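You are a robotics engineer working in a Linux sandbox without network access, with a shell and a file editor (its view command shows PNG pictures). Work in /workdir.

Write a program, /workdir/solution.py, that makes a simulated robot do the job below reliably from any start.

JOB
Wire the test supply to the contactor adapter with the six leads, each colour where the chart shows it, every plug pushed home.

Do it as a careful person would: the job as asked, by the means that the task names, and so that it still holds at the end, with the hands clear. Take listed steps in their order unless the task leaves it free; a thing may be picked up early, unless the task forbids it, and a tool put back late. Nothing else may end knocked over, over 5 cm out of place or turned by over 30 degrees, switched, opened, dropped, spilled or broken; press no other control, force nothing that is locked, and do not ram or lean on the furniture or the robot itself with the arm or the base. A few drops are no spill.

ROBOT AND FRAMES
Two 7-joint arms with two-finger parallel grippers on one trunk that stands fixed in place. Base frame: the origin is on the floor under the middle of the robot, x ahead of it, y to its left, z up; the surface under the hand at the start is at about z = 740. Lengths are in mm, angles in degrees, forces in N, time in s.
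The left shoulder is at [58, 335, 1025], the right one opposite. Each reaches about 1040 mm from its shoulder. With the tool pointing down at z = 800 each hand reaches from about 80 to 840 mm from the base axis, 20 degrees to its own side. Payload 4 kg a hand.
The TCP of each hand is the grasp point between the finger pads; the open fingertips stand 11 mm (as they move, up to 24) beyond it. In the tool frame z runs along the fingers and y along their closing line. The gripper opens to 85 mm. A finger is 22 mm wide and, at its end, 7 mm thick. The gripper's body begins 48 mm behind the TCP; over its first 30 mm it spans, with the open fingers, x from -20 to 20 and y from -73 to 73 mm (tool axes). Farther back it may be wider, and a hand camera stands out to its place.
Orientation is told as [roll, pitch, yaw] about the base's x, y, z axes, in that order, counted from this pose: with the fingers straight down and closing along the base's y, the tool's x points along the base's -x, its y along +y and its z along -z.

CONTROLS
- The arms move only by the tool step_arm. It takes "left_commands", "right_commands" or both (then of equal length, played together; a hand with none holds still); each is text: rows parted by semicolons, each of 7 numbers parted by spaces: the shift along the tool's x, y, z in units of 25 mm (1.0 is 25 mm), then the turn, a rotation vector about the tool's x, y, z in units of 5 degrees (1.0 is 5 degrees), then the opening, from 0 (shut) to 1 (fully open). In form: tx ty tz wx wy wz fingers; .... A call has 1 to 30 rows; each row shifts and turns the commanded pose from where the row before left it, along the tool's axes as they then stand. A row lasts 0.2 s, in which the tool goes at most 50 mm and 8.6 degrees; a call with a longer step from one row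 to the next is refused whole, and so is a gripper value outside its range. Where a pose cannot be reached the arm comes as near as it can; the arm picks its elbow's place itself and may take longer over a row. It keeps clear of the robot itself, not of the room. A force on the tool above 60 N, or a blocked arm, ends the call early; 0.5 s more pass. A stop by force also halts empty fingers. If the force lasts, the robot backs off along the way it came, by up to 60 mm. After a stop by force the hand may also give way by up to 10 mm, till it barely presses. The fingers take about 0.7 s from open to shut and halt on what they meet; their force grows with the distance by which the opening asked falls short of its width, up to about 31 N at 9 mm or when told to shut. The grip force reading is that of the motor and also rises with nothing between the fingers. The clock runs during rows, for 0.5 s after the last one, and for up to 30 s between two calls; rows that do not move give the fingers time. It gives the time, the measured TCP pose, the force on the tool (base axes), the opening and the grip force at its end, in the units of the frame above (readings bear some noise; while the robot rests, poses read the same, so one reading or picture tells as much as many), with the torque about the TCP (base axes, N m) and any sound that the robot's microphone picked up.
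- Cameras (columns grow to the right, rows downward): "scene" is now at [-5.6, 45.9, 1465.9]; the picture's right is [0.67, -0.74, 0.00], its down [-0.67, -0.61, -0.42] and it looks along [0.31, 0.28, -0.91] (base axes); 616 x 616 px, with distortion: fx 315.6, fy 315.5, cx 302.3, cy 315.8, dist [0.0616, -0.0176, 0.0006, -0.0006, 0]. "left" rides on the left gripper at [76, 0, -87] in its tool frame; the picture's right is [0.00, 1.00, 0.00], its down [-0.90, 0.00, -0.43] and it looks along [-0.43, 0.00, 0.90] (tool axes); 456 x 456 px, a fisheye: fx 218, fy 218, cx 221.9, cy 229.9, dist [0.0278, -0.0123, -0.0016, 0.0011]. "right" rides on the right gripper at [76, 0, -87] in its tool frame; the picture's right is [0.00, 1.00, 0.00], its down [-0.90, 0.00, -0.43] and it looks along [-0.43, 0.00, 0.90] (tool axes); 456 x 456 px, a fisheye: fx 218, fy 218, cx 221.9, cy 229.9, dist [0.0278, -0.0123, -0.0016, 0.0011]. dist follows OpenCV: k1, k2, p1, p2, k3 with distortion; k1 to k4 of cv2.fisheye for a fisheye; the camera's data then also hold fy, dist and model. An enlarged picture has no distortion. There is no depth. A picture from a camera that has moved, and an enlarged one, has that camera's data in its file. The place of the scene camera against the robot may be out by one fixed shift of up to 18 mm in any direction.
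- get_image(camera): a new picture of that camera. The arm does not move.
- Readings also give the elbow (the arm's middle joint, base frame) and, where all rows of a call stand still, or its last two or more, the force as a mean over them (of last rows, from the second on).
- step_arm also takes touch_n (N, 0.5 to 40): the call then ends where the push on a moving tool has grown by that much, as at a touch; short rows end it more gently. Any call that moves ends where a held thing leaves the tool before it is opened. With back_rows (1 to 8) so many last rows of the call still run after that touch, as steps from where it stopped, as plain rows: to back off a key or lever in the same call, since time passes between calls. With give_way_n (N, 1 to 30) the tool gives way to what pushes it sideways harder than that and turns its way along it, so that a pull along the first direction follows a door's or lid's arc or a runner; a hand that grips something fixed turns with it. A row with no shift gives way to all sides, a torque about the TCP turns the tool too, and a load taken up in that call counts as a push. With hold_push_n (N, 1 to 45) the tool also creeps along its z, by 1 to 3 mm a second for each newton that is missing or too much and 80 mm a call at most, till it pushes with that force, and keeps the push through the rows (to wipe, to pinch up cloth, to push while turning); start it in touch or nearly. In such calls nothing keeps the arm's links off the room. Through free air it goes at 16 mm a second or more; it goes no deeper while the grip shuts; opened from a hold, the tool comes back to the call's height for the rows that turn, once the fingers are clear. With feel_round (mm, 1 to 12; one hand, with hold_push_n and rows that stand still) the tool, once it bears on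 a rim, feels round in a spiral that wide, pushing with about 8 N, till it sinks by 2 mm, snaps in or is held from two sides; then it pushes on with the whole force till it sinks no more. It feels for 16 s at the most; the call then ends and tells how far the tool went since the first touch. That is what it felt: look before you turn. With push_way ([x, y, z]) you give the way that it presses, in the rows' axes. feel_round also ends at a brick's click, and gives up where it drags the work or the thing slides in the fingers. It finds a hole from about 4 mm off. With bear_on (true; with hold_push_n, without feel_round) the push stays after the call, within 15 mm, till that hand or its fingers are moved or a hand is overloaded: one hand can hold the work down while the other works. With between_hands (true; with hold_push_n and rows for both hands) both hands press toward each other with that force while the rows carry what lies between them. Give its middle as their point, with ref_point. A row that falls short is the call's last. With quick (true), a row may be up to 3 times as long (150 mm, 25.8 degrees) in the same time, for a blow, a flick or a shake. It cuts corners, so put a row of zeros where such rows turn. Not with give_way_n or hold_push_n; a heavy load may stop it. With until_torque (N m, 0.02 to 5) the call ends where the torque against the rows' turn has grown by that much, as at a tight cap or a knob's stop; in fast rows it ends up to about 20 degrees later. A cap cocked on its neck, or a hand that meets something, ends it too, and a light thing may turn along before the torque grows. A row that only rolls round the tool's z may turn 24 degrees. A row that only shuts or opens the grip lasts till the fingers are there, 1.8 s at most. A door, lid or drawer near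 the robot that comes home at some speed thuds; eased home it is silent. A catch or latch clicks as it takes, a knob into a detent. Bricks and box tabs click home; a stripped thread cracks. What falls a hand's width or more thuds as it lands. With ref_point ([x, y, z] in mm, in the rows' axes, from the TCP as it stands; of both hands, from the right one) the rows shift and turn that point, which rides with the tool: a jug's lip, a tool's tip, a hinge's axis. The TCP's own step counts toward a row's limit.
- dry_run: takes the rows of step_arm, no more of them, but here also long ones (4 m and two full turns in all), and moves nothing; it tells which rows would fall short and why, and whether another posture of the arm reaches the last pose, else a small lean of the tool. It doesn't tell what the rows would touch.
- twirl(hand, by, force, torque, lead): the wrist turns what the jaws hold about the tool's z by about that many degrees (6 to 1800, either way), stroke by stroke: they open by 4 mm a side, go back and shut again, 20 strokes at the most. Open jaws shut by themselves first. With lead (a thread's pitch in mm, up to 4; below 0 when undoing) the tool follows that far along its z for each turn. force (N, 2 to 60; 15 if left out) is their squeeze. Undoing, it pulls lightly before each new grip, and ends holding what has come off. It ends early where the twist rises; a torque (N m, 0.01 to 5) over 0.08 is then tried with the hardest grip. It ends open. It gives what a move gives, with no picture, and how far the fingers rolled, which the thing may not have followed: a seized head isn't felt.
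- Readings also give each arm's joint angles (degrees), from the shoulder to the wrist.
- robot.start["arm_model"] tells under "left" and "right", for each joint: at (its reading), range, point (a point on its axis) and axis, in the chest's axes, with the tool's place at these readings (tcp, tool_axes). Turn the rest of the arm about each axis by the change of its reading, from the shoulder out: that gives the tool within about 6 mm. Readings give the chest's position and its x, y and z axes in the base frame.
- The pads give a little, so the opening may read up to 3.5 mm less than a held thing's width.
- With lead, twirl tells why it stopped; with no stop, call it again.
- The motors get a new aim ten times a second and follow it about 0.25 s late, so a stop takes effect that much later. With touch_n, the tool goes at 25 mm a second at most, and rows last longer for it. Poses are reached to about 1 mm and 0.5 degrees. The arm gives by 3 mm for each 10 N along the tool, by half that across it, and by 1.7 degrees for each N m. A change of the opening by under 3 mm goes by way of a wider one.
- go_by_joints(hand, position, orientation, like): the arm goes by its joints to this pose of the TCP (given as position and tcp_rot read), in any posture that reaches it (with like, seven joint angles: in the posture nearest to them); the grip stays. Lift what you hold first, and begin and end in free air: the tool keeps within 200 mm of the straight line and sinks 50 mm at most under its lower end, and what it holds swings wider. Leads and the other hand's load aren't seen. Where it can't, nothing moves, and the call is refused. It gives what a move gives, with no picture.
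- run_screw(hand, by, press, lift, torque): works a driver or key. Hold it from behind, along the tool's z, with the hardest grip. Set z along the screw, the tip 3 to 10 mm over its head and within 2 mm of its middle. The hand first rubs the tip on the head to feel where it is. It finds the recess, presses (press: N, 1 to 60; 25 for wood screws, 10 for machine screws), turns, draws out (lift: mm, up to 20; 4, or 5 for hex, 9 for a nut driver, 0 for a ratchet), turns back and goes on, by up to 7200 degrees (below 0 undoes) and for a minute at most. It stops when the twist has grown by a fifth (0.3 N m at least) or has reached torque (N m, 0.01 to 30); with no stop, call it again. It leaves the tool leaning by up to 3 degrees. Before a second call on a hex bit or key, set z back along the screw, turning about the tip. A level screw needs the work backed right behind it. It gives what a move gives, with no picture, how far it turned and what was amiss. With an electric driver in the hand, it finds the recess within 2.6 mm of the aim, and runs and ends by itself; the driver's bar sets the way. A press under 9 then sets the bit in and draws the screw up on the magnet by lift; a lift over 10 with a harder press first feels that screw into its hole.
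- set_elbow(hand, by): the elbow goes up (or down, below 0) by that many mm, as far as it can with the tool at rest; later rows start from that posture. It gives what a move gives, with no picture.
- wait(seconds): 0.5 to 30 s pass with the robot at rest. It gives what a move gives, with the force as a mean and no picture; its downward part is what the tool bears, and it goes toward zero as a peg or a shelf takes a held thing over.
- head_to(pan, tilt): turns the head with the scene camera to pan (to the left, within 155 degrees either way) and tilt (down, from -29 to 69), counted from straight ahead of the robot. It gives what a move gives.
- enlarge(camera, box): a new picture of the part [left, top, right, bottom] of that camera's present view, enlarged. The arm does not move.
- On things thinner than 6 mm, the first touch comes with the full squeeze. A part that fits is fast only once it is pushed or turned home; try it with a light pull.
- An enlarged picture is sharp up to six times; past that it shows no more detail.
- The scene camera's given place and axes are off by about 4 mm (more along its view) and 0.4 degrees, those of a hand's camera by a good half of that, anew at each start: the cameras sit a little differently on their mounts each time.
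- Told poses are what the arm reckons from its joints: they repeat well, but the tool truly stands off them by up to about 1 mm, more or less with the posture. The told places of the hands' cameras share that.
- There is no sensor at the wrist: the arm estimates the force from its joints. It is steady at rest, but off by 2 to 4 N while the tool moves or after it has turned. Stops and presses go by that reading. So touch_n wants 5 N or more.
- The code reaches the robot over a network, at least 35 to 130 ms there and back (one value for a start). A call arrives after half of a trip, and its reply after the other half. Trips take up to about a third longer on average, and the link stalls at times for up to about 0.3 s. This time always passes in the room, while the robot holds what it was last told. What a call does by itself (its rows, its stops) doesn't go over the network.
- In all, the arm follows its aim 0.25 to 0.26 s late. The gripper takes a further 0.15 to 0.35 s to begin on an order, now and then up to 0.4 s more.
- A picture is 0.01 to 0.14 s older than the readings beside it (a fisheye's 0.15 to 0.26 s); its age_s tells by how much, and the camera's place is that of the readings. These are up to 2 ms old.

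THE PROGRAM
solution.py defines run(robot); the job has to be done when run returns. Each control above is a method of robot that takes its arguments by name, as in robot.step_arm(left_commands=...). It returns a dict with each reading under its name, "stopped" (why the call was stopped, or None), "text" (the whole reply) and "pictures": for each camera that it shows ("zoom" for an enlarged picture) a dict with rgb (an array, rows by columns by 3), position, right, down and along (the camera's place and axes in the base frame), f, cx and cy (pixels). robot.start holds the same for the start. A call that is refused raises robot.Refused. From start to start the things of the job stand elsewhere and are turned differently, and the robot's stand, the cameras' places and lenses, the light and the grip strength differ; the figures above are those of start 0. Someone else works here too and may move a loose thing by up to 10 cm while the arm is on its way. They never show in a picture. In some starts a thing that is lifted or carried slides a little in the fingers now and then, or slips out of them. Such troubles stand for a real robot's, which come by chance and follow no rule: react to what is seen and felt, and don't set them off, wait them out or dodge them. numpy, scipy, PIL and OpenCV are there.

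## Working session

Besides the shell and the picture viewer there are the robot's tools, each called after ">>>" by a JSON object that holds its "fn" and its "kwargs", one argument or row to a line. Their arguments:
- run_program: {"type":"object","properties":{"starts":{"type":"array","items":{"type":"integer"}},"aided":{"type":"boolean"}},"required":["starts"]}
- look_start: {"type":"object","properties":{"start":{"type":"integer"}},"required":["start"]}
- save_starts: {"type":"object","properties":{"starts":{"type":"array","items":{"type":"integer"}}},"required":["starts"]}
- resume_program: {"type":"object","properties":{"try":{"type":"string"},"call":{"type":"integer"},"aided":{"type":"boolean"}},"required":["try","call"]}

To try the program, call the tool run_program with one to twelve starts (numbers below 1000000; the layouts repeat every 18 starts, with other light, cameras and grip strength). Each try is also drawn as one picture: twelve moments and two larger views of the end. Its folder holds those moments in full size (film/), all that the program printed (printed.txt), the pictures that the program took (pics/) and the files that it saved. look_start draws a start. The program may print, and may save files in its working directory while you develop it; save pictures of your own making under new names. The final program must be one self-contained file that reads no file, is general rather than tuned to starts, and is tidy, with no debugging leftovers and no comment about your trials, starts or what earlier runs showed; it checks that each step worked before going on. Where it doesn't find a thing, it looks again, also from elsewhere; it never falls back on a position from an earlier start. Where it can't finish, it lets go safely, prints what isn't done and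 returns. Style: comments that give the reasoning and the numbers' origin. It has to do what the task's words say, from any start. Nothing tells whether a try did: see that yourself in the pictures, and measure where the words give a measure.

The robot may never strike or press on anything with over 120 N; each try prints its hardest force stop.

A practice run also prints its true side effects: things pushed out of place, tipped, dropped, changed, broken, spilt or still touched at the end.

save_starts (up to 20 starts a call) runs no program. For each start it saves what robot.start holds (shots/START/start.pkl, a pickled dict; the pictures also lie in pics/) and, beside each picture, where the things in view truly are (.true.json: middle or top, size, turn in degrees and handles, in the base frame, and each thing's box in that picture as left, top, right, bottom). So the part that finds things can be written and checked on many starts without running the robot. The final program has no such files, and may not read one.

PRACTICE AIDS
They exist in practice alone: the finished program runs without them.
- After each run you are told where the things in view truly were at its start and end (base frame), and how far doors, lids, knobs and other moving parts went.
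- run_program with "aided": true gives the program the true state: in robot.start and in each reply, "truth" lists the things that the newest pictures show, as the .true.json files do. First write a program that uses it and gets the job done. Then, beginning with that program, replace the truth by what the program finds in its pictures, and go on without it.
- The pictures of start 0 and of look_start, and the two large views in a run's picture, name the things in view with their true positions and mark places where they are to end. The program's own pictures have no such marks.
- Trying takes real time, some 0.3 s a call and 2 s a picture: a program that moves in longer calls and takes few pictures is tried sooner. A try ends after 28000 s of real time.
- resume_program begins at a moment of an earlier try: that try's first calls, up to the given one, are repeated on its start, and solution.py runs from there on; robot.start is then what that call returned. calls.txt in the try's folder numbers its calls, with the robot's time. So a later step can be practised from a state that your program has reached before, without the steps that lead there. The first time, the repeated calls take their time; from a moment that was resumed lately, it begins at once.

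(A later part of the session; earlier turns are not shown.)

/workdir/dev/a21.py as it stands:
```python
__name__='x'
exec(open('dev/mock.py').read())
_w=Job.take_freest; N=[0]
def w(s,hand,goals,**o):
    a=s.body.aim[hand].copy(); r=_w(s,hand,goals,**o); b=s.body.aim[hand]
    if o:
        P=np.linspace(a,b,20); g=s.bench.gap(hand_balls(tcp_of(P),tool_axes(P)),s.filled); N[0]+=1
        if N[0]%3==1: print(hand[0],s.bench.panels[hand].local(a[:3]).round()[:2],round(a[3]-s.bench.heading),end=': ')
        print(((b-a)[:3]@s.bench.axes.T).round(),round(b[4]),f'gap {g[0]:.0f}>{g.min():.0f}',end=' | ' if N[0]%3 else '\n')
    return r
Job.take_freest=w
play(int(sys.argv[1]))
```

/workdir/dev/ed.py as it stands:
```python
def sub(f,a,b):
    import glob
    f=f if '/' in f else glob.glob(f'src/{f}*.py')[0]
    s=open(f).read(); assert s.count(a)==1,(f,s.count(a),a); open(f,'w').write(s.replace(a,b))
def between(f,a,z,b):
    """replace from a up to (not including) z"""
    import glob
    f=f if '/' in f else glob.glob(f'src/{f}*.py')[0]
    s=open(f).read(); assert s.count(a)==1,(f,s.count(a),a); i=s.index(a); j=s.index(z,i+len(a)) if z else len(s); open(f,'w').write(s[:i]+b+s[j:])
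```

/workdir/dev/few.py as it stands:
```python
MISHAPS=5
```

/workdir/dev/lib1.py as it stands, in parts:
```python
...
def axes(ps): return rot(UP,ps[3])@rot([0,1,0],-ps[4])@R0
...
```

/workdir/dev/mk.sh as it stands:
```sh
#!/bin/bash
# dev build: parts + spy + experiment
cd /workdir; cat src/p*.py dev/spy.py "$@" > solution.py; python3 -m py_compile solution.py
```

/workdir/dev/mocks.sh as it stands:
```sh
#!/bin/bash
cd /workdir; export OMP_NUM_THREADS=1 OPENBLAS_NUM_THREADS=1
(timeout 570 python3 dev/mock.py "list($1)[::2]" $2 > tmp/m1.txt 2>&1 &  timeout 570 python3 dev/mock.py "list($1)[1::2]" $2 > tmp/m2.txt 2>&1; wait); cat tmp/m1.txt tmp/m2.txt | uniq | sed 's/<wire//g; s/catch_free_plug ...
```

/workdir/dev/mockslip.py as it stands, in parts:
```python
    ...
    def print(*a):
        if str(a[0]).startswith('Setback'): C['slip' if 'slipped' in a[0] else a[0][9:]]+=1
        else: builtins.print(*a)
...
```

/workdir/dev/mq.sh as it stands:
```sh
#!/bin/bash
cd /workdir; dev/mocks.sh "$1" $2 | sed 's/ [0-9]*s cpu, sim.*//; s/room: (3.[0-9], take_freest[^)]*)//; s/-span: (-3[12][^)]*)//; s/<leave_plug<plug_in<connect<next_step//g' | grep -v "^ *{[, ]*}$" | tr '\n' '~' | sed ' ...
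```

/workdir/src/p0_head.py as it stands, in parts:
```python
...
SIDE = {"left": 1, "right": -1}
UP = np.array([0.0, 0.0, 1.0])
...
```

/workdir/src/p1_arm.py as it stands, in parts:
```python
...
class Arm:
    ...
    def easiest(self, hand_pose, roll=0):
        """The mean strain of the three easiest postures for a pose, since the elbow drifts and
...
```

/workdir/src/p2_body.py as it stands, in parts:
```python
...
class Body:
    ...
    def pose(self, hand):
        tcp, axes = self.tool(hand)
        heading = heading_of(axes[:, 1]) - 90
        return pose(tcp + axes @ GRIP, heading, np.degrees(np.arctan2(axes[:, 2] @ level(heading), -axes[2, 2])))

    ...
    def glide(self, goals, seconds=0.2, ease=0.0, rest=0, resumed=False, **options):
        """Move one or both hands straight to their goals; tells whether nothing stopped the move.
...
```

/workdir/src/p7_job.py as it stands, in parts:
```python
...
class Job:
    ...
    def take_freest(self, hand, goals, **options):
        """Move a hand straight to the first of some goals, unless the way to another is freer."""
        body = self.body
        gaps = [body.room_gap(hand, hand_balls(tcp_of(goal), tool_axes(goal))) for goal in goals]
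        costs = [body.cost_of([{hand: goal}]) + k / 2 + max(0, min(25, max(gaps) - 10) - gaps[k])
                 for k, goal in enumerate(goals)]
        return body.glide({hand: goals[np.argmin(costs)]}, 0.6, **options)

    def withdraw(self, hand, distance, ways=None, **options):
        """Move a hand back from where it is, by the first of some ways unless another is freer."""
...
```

```bash
cd /workdir && sed -i "s/round(b\[4\]),f'gap/round(b[3]-a[3]),round(b[4]),np.degrees(s.body.joints(hand))[0].round().astype(int),f'gap/" dev/a21.py; OMP_NUM_THREADS=1 python3 dev/a21.py 2 | tr -s ' ' | head -6; python3 -c "
import pickle;print(pickle.load(open('shots/0/start.pkl','rb'))['arm_model']['left']['range'])"
```

```text
r [ 25. -42.] -24: [-29. 13. 5.] 0 40 [ 13 64 -44 74 75 89 39] gap 3>3 | [-90. -51. 0.] 0 0 [-16 59 -66 95 58 67 47] gap 8>8 | [ -0. -43. 101.] 0 0 [-25 49 -75 95 49 75 52] gap 31>31
l [25. -0.] -16: [-30. 9. 5.] 0 40 [ 18 61 -2 63 -47 34 -103] gap 3>3 | [-90. 51. 0.] 0 0 [ 24 79 24 7 -24 95 -140] gap 8>8 | [ 0. 43. 101.] 0 0 [ 21 73 38 2 -38 102 -138] gap 34>34
r [25. -0.] -4: [-32. 2. 5.] 0 40 [ 9 63 -49 85 86 82 46] gap 3>3 | [-90. -85. 0.] 0 0 [-18 62 -71 95 62 70 64] gap 8>8 | [ -0. -43. 101.] 0 0 [-26 52 -80 96 52 78 68] gap 37>37
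l [ 25. -42.] 4: [-32. -2. 5.] 0 32 [ 28 57 -5 67 -4 25 -165] gap 3>3 | [-90. 51. 0.] 0 0 [ 27 70 0 27 0 83 -166] gap 8>8 | [ 0. 43. 101.] 0 0 [ 24 73 3 2 -3 104 -163] gap 37>37
r [-25. -42.] -4: [-32. 2. 5.] 0 40 [ 11 60 -50 96 84 83 36] gap 3>3 | [-60. -85. 0.] 0 0 [-21 59 -72 105 62 67 59] gap 10>10 | [ -0. -43. 101.] 0 0 [-31 49 -83 105 51 75 65] gap 56>56
l [-25. -42.] -16: [-30. 9. 5.] 0 40 [ 4 59 -31 79 -6 16 -128] gap 3>3 | [-60. 51. 0.] 0 0 [ 24 67 -5 35 4 78 -146] gap 8>8 | [ 0. 43. 101.] 0 0 [ 22 73 -4 2 4 105 -141] gap 53>53
[[-175.0, 175.0], [-126.0, 126.0], [-175.0, 175.0], [2.0, 145.0], [-175.0, 175.0], [-117.0, 117.0], [-175.0, 175.0]]
```

```bash
cd /workdir && python3 - <<'E'
exec(open('dev/ed.py').read())
between('p7','''        for side, tilt in ((1, 0), (0.3, -15)''','''            body.glide({hand: start}, touch_n=8)''','''        for side, least_tilt in ((1, 0), (0.3, -16), (1 if body.holds else -1, 0), (0, 40)):
            aside = 85 * side * SIDE[hand] * bench.axes[1]
            tilt = min(range(least_tilt, 41, 8), key=lambda t: t / 16 + body.arms[hand].easiest(
                pose(front + aside + 50 * UP, start[3], t), self.approaches.rolls[hand])[0])    # as the reach allows
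            goals = [pose(front + share * aside + up * UP, start[3], tilt) for up in (0, 25, 50) for share in (1, 0.6)]
            rising = [UP + aside / 200, UP + aside / 200 - 0.4 * bench.axes[0], UP - 0.5 * bench.axes[0]]
            if self.take_freest(hand, goals, touch_n=6) and self.withdraw(hand, 110, rising, touch_n=6):
                return
''')
E
OMP_NUM_THREADS=1 python3 dev/a21.py 2 | tr -s ' ' | grep ^l | head -3;  dev/mq.sh "range(18)" 1
```

```text
l [25. -0.] -16: [-30. 9. 5.] 0 40 [ 18 61 -2 63 -47 34 -103] gap 3>3 | [-90. 85. 0.] 0 16 [ 21 63 17 45 -30 64 -122] gap 8>8 | [-38. 40. 95.] 0 16 [ 17 57 18 42 -29 74 -121] gap 34>34
l [ 25. -42.] 4: [-32. -2. 5.] 0 32 [ 39 57 18 68 -42 30 -140] gap 3>3 | [-90. 85. 0.] 0 8 [ 33 64 29 45 -31 69 -150] gap 8>8 | [-38. 40. 95.] 0 8 [ 28 56 30 44 -29 78 -147] gap 37>37
l [-25. -42.] -16: [-30. 9. 5.] 0 40 [ 20 54 -2 80 -62 27 -87] gap 3>3 | [-60. 85. 0.] 0 8 [ 30 63 28 47 -33 70 -126] gap 8>8 | [-38. 40. 95.] 0 8 [ 26 56 29 45 -31 79 -124] gap 52>52
0 2 4 6 8 10 12 14 16 1 3 5 7 9 11
     {arms: (21.9, travel<cfp<next_step:red_all), } 13
     {arms: (24.3, travel<cfp<next_step:grey_all), } 15 17
```

```bash
cd /workdir && dev/mk.sh dev/full.py dev/few.py; rm -r keep/src_036; cp -r src keep/src_036
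```

```text
(no output)
```

>>> {"fn": "run_program", "kwargs": {
  "starts": [1008,5015,6007,7011,34,4003],
  "aided": true
}}

```text
start 1008: the program ran to its end; ended at 653 s after 363 calls; force stops 0; side effects: none; picture: runs/036_start1008/film.png
truly, at the start (base frame, mm): red lead middle [300.0, 622.0, 743.0]; red plug middle [409.0, 614.0, 746.0], turned -106.0 degrees; red plug middle [397.0, 572.0, 746.0], turned -106.0 degrees; grey lead middle [313.0, 442.0, 744.0]; grey plug middle [394.0, 522.0, 746.0], turned -56.0 degrees; grey plug middle [411.0, 480.0, 746.0], turned -55.0 degrees; green lead middle [298.0, 381.0, 744.0]; green plug middle [398.0, 426.0, 746.0], turned -77.0 degrees; green plug middle [408.0, 383.0, 746.0], turned -79.0 degrees; brown lead middle [277.0, 279.0, 743.0]; brown plug middle [382.0, 310.0, 746.0], turned -85.0 degrees; brown plug middle [386.0, 266.0, 746.0], turned -85.0 degrees; blue lead middle [302.0, 172.0, 743.0]; blue plug middle [405.0, 212.0, 746.0], turned -81.0 degrees; blue plug middle [412.0, 168.0, 746.0], turned -81.0 degrees; black lead middle [253.0, 98.0, 743.0]
truly, at the end (base frame, mm): red lead middle [532.0, 309.0, 891.0]; red plug middle [504.0, 381.0, 801.0], turned -28.0 degrees; red plug middle [507.0, 224.0, 800.0], turned -173.0 degrees; grey lead middle [554.0, 333.0, 895.0]; grey plug middle [554.0, 384.0, 800.0], turned 56.0 degrees; grey plug middle [557.0, 266.0, 800.0], turned 174.0 degrees; green lead middle [445.0, 516.0, 756.0]; green plug middle [455.0, 416.0, 746.0], turned 173.0 degrees; green plug middle [439.0, 405.0, 746.0], turned -96.0 degrees; brown lead middle [553.0, 396.0, 895.0]; brown plug middle [548.0, 468.0, 800.0], turned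 -5.0 degrees; brown plug middle [557.0, 308.0, 800.0], turned -165.0 degrees; blue lead middle [505.0, 364.0, 889.0]; blue plug middle [499.0, 465.0, 800.0], turned -19.0 degrees; blue plug middle [507.0, 266.0, 800.0], turned -169.0 degrees; black lead middle [585.0, 335.0, 834.0]
#270 Setback: there is no room for the hand beside the plugs.
#272 Setback: there is no room for the hand beside the plugs.
#274 Setback: there is no room for the hand beside the plugs.
#276 Setback: there is no room for the hand beside the plugs.
#278 Setback: there is no room for the hand beside the plugs.
#343 Setback: there is no room for the hand beside the plugs.
#345 Setback: there is no room for the hand beside the plugs.
#347 Setback: there is no room for the hand beside the plugs.
#349 Setback: there is no room for the hand beside the plugs.
#351 Setback: there is no room for the hand beside the plugs.
#353 Setback: there is no room for the hand beside the plugs.
#355 Setback: there is no room for the hand beside the plugs.
#357 Setback: there is no room for the hand beside the plugs.
#359 Setback: there is no room for the hand beside the plugs.
#361 Setback: there is no room for the hand beside the plugs.
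#363 Not done: the green plug is not known to be home in the supply.
#363 Not done: the green plug is not known to be home in the adapter.

start 5015: the program ran to its end; ended at 1338 s after 842 calls; force stops 3, the hardest at 96 N; side effects: blue test lead b is still touched; blue test lead is still touched; picture: runs/036_start5015/film.png
truly, at the start (base frame, mm): red lead middle [390.0, 205.0, 743.0]; red plug middle [471.0, 279.0, 746.0], turned -60.0 degrees; red plug middle [493.0, 241.0, 746.0], turned -60.0 degrees; grey lead middle [344.0, 124.0, 745.0]; grey plug middle [442.0, 156.0, 747.0], turned 112.0 degrees; grey plug middle [452.0, 119.0, 746.0], turned 84.0 degrees; green lead middle [407.0, 50.0, 743.0]; green plug middle [516.0, 56.0, 746.0], turned -97.0 degrees; green plug middle [510.0, 13.0, 746.0], turned -99.0 degrees; brown lead middle [388.0, -65.0, 743.0]; brown plug middle [492.0, -28.0, 746.0], turned -82.0 degrees; brown plug middle [498.0, -72.0, 746.0], turned -82.0 degrees; blue lead middle [388.0, -175.0, 744.0]; blue plug middle [486.0, -125.0, 746.0], turned -75.0 degrees; blue plug middle [497.0, -168.0, 746.0], turned -74.0 degrees; black lead middle [415.0, -228.0, 744.0]
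truly, at the end (base frame, mm): red lead middle [388.0, 204.0, 743.0]; red plug middle [472.0, 276.0, 746.0], turned -62.0 degrees; red plug middle [495.0, 229.0, 746.0], turned -66.0 degrees; grey lead middle [659.0, -4.0, 823.0]; grey plug middle [642.0, 23.0, 802.0], turned 98.0 degrees; grey plug middle [657.0, -84.0, 800.0], turned 136.0 degrees; green lead middle [613.0, -26.0, 814.0]; green plug middle [593.0, 65.0, 800.0], turned -83.0 degrees; green plug middle [570.0, -149.0, 751.0], turned 99.0 degrees; brown lead middle [693.0, 25.0, 879.0]; brown plug middle [643.0, 106.0, 800.0], turned -78.0 degrees; brown plug middle [657.0, -42.0, 800.0], turned -107.0 degrees; blue lead middle [366.0, 429.0, 1132.0]; blue plug middle [369.0, 430.0, 972.0], turned -100.0 degrees; blue plug middle [412.0, 436.0, 1222.0], turned -77.0 degrees; black lead middle [697.0, -33.0, 861.0]
541 Setback: the left arm stopped on its way.
#544 Setback: there is no room for the hand beside the plugs.
#547 Setback: there is no room for the hand beside the plugs.
#550 Setback: there is no room for the hand beside the plugs.
#558 Setback: the red plug is not where it was seen.
#566 Setback: the red plug is not where it was seen.
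#574 Setback: the red plug is not where it was seen.
#582 Setback: the red plug is not where it was seen.
#594 Setback: the left hand shut to 1.5 mm instead of on a plug.
#599 Setback: there is no room for the hand beside the plugs.
#602 Setback: there is no room for the hand beside the plugs.
#605 Setback: there is no room for the hand beside the plugs.
#608 Setback: there is no room for the hand beside the plugs.
#611 Setback: there is no room for the hand beside the plugs.
#624 Setback: the blue lead was not found.
#637 Setback: the blue lead was not found.
#650 Setback: the blue lead was not found.
#663 Setback: the blue lead was not found.
#676 Setback: the blue lead was not found.
#682 Setback: the red plug is not where it was seen.
#690 Setback: the red plug is not where it was seen.
#698 Setback: the red plug is not where it was seen.
#706 Setback: the red plug is not where it was seen.
#714 Setback: the red plug is not where it was seen.
#719 Setback: there is no room for the hand beside the plugs.
#722 Setback: there is no room for the hand beside the plugs.
#727 Setback: there is no room for the hand beside the plugs.
#730 Setback: there is no room for the hand beside the plugs.
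#735 Setback: there is no room for the hand beside the plugs.
#748 Setback: the blue lead was not found.
#761 Setback: the blue lead was not found.
#774 Setback: the blue lead was not found.
#787 Setback: the blue lead was not found.
#800 Setback: the blue lead was not found.
#806 Setback: the red plug is not where it was seen.
#814 Setback: the red plug is not where it was seen.
#822 Setback: the red plug is not where it was seen.
#830 Setback: the red plug is not where it was seen.
#838 Setback: the red plug is not where it was seen.
#842 Not done: the blue plug is not known to be home in the supply.
#842 Not done: the green plug is not known to be home in the supply.
#842 Not done: the red plug is not known to be home in the supply.
#842 Not done: the green plug is not known to be home in the adapter.
#842 Not done: the blue plug is not known to be home in the adapter.
#842 Not done: the red plug is not known to be home in the adapter.

start 6007: the program ran to its end; ended at 862 s after 445 calls; force stops 0; side effects: none; picture: runs/036_start6007/film.png
truly, at the start (base frame, mm): red lead middle [453.0, 309.0, 743.0]; red plug middle [562.0, 309.0, 746.0], turned -102.0 degrees; red plug middle [553.0, 265.0, 746.0], turned -102.0 degrees; grey lead middle [362.0, 140.0, 743.0]; grey plug middle [469.0, 161.0, 746.0], turned -91.0 degrees; grey plug middle [469.0, 117.0, 746.0], turned -91.0 degrees; green lead middle [408.0, 0.0, 744.0]; green plug middle [509.0, 43.0, 746.0], turned -77.0 degrees; green plug middle [517.0, 0.0, 746.0], turned -77.0 degrees; brown lead middle [400.0, -44.0, 744.0]; brown plug middle [505.0, -45.0, 746.0], turned -105.0 degrees; brown plug middle [506.0, -80.0, 746.0], turned -100.0 degrees; blue lead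 middle [418.0, -133.0, 755.0]; blue plug middle [528.0, -131.0, 746.0], turned 77.0 degrees; blue plug middle [513.0, -171.0, 746.0], turned 5.0 degrees; black lead middle [422.0, -224.0, 743.0]
truly, at the end (base frame, mm): red lead middle [660.0, -47.0, 865.0]; red plug middle [607.0, 26.0, 800.0], turned -85.0 degrees; red plug middle [607.0, -126.0, 800.0], turned -115.0 degrees; grey lead middle [712.0, -21.0, 866.0]; grey plug middle [657.0, 26.0, 800.0], turned -85.0 degrees; grey plug middle [657.0, -84.0, 800.0], turned -99.0 degrees; green lead middle [660.0, 17.0, 861.0]; green plug middle [607.0, 68.0, 800.0], turned 36.0 degrees; green plug middle [607.0, -42.0, 800.0], turned 5.0 degrees; brown lead middle [709.0, 28.0, 864.0]; brown plug middle [657.0, 110.0, 800.0], turned -98.0 degrees; brown plug middle [657.0, -42.0, 800.0], turned -91.0 degrees; blue lead middle [572.0, 25.0, 814.0]; blue plug middle [607.0, -83.0, 801.0], turned -40.0 degrees; blue plug middle [607.0, 110.0, 800.0], turned -146.0 degrees; black lead middle [701.0, -35.0, 864.0]
#242 Setback: the plug slipped out of the right hand.
#445 All twelve plugs snapped home and stand where the chart shows them.

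start 7011: the program ran to its end; ended at 759 s after 428 calls; force stops 0; side effects: none; picture: runs/036_start7011/film.png
truly, at the start (base frame, mm): red lead middle [703.0, 275.0, 743.0]; red plug middle [750.0, 176.0, 746.0], turned -166.0 degrees; red plug middle [707.0, 166.0, 746.0], turned -166.0 degrees; grey lead middle [554.0, 162.0, 743.0]; grey plug middle [656.0, 121.0, 746.0], turned -123.0 degrees; grey plug middle [632.0, 84.0, 746.0], turned -123.0 degrees; green lead middle [541.0, 86.0, 743.0]; green plug middle [628.0, 19.0, 746.0], turned -139.0 degrees; green plug middle [595.0, -10.0, 746.0], turned -139.0 degrees; brown lead middle [461.0, 85.0, 743.0]; brown plug middle [521.0, -6.0, 746.0], turned -158.0 degrees; brown plug middle [480.0, -23.0, 746.0], turned -158.0 degrees; blue lead middle [374.0, -27.0, 743.0]; blue plug middle [462.0, -93.0, 746.0], turned -139.0 degrees; blue plug middle [429.0, -122.0, 746.0], turned -139.0 degrees; black lead middle [310.0, -116.0, 743.0]
truly, at the end (base frame, mm): red lead middle [633.0, -130.0, 822.0]; red plug middle [545.0, -160.0, 800.0], turned 162.0 degrees; red plug middle [660.0, -57.0, 801.0], turned -135.0 degrees; grey lead middle [692.0, -161.0, 876.0]; grey plug middle [695.0, -93.0, 800.0], turned -87.0 degrees; grey plug middle [610.0, -161.0, 800.0], turned -180.0 degrees; green lead middle [679.0, -92.0, 880.0]; green plug middle [690.0, -28.0, 800.0], turned -111.0 degrees; green plug middle [600.0, -97.0, 800.0], turned -165.0 degrees; brown lead middle [719.0, -123.0, 876.0]; brown plug middle [755.0, -34.0, 800.0], turned -109.0 degrees; brown plug middle [638.0, -130.0, 800.0], turned -136.0 degrees; blue lead middle [661.0, -88.0, 885.0]; blue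 plug middle [719.0, 2.0, 800.0], turned -109.0 degrees; blue plug middle [573.0, -128.0, 800.0], turned -152.0 degrees; black lead middle [680.0, -163.0, 868.0]
#423 All twelve plugs snapped home and stand where the chart shows them.

start 34: the program ran to its end; ended at 814 s after 437 calls; force stops 0; side effects: none; picture: runs/036_start34/film.png
truly, at the start (base frame, mm): red lead middle [306.0, 235.0, 743.0]; red plug middle [403.0, 286.0, 746.0], turned -74.0 degrees; red plug middle [415.0, 244.0, 746.0], turned -74.0 degrees; grey lead middle [250.0, 86.0, 744.0]; grey plug middle [324.0, 166.0, 746.0], turned -55.0 degrees; grey plug middle [352.0, 129.0, 746.0], turned -55.0 degrees; green lead middle [281.0, 79.0, 744.0]; green plug middle [391.0, 80.0, 746.0], turned -101.0 degrees; green plug middle [383.0, 36.0, 746.0], turned -100.0 degrees; brown lead middle [292.0, -78.0, 743.0]; brown plug middle [395.0, -41.0, 746.0], turned -82.0 degrees; brown plug middle [401.0, -84.0, 746.0], turned -82.0 degrees; blue lead middle [291.0, -124.0, 746.0]; blue plug middle [394.0, -112.0, 747.0], turned 104.0 degrees; blue plug middle [391.0, -153.0, 746.0], turned 67.0 degrees; black lead middle [283.0, -212.0, 743.0]
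truly, at the end (base frame, mm): red lead middle [561.0, -51.0, 860.0]; red plug middle [507.0, 26.0, 800.0], turned -86.0 degrees; red plug middle [507.0, -126.0, 800.0], turned -136.0 degrees; grey lead middle [614.0, -28.0, 862.0]; grey plug middle [557.0, 26.0, 800.0], turned -88.0 degrees; grey plug middle [557.0, -84.0, 800.0], turned -95.0 degrees; green lead middle [563.0, 27.0, 853.0]; green plug middle [507.0, 68.0, 800.0], turned 167.0 degrees; green plug middle [507.0, -42.0, 800.0], turned -31.0 degrees; brown lead middle [597.0, 44.0, 847.0]; brown plug middle [557.0, -42.0, 800.0], turned -95.0 degrees; brown plug middle [557.0, 110.0, 800.0], turned -52.0 degrees; blue lead middle [494.0, 17.0, 827.0]; blue plug middle [507.0, 110.0, 800.0], turned 132.0 degrees; blue plug middle [507.0, -84.0, 800.0], turned 100.0 degrees; black lead middle [607.0, -37.0, 850.0]
#225 Setback: the fingers met something beside the green plug.
#436 All twelve plugs snapped home and stand where the chart shows them.

start 4003: the program ran to its end; ended at 693 s after 399 calls; force stops 0; side effects: none; picture: runs/036_start4003/film.png
truly, at the start (base frame, mm): red lead middle [609.0, 176.0, 743.0]; red plug middle [714.0, 147.0, 746.0], turned -117.0 degrees; red plug middle [694.0, 108.0, 746.0], turned -117.0 degrees; grey lead middle [585.0, 97.0, 743.0]; grey plug middle [670.0, 29.0, 746.0], turned -140.0 degrees; grey plug middle [636.0, 1.0, 746.0], turned -140.0 degrees; green lead middle [491.0, 52.0, 743.0]; green plug middle [577.0, -17.0, 746.0], turned -140.0 degrees; green plug middle [543.0, -45.0, 746.0], turned -140.0 degrees; brown lead middle [432.0, -43.0, 743.0]; brown plug middle [528.0, -96.0, 746.0], turned -131.0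 degrees; brown plug middle [500.0, -129.0, 746.0], turned -131.0 degrees; blue lead middle [375.0, -114.0, 743.0]; blue plug middle [475.0, -158.0, 746.0], turned -125.0 degrees; blue plug middle [450.0, -194.0, 746.0], turned -125.0 degrees; black lead middle [336.0, -191.0, 743.0]
truly, at the end (base frame, mm): red lead middle [644.0, -212.0, 857.0]; red plug middle [651.0, -118.0, 800.0], turned -119.0 degrees; red plug middle [552.0, -236.0, 800.0], turned 178.0 degrees; grey lead middle [688.0, -217.0, 831.0]; grey plug middle [617.0, -241.0, 800.0], turned 156.0 degrees; grey plug middle [684.0, -155.0, 800.0], turned -117.0 degrees; green lead middle [694.0, -164.0, 864.0]; green plug middle [682.0, -90.0, 800.0], turned -131.0 degrees; green plug middle [612.0, -176.0, 800.0], turned -167.0 degrees; brown lead middle [715.0, -187.0, 886.0]; brown plug middle [747.0, -99.0, 800.0], turned -118.0 degrees; brown plug middle [647.0, -212.0, 800.0], turned -153.0 degrees; blue lead middle [666.0, -160.0, 882.0]; blue plug middle [713.0, -62.0, 800.0], turned -120.0 degrees; blue plug middle [582.0, -206.0, 800.0], turned -152.0 degrees; black lead middle [690.0, -231.0, 846.0]
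#398 All twelve plugs snapped home and stand where the chart shows them.
```

```bash
cd /workdir; wc -l src/*.py; ls runs | tail -12; cat runs/036_start1008/printed.txt | head -80
```

```text
    64 src/p0_head.py
   223 src/p1_arm.py
   315 src/p2_body.py
   163 src/p3_view.py
   175 src/p4_box.py
   251 src/p5_plug.py
   108 src/p6_plan.py
   659 src/p7_job.py
    10 src/p8_run.py
  1968 total
030_start34
031_start34
032_start34
033_start34
034_start34
035_start34
036_start1008
036_start34
036_start4003
036_start5015
036_start6007
036_start7011
#270 Setback: there is no room for the hand beside the plugs.
#272 Setback: there is no room for the hand beside the plugs.
#274 Setback: there is no room for the hand beside the plugs.
#276 Setback: there is no room for the hand beside the plugs.
#278 Setback: there is no room for the hand beside the plugs.
#343 Setback: there is no room for the hand beside the plugs.
#345 Setback: there is no room for the hand beside the plugs.
#347 Setback: there is no room for the hand beside the plugs.
#349 Setback: there is no room for the hand beside the plugs.
#351 Setback: there is no room for the hand beside the plugs.
#353 Setback: there is no room for the hand beside the plugs.
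#355 Setback: there is no room for the hand beside the plugs.
#357 Setback: there is no room for the hand beside the plugs.
#359 Setback: there is no room for the hand beside the plugs.
#361 Setback: there is no room for the hand beside the plugs.
#363 Not done: the green plug is not known to be home in the supply.
#363 Not done: the green plug is not known to be home in the adapter.
```

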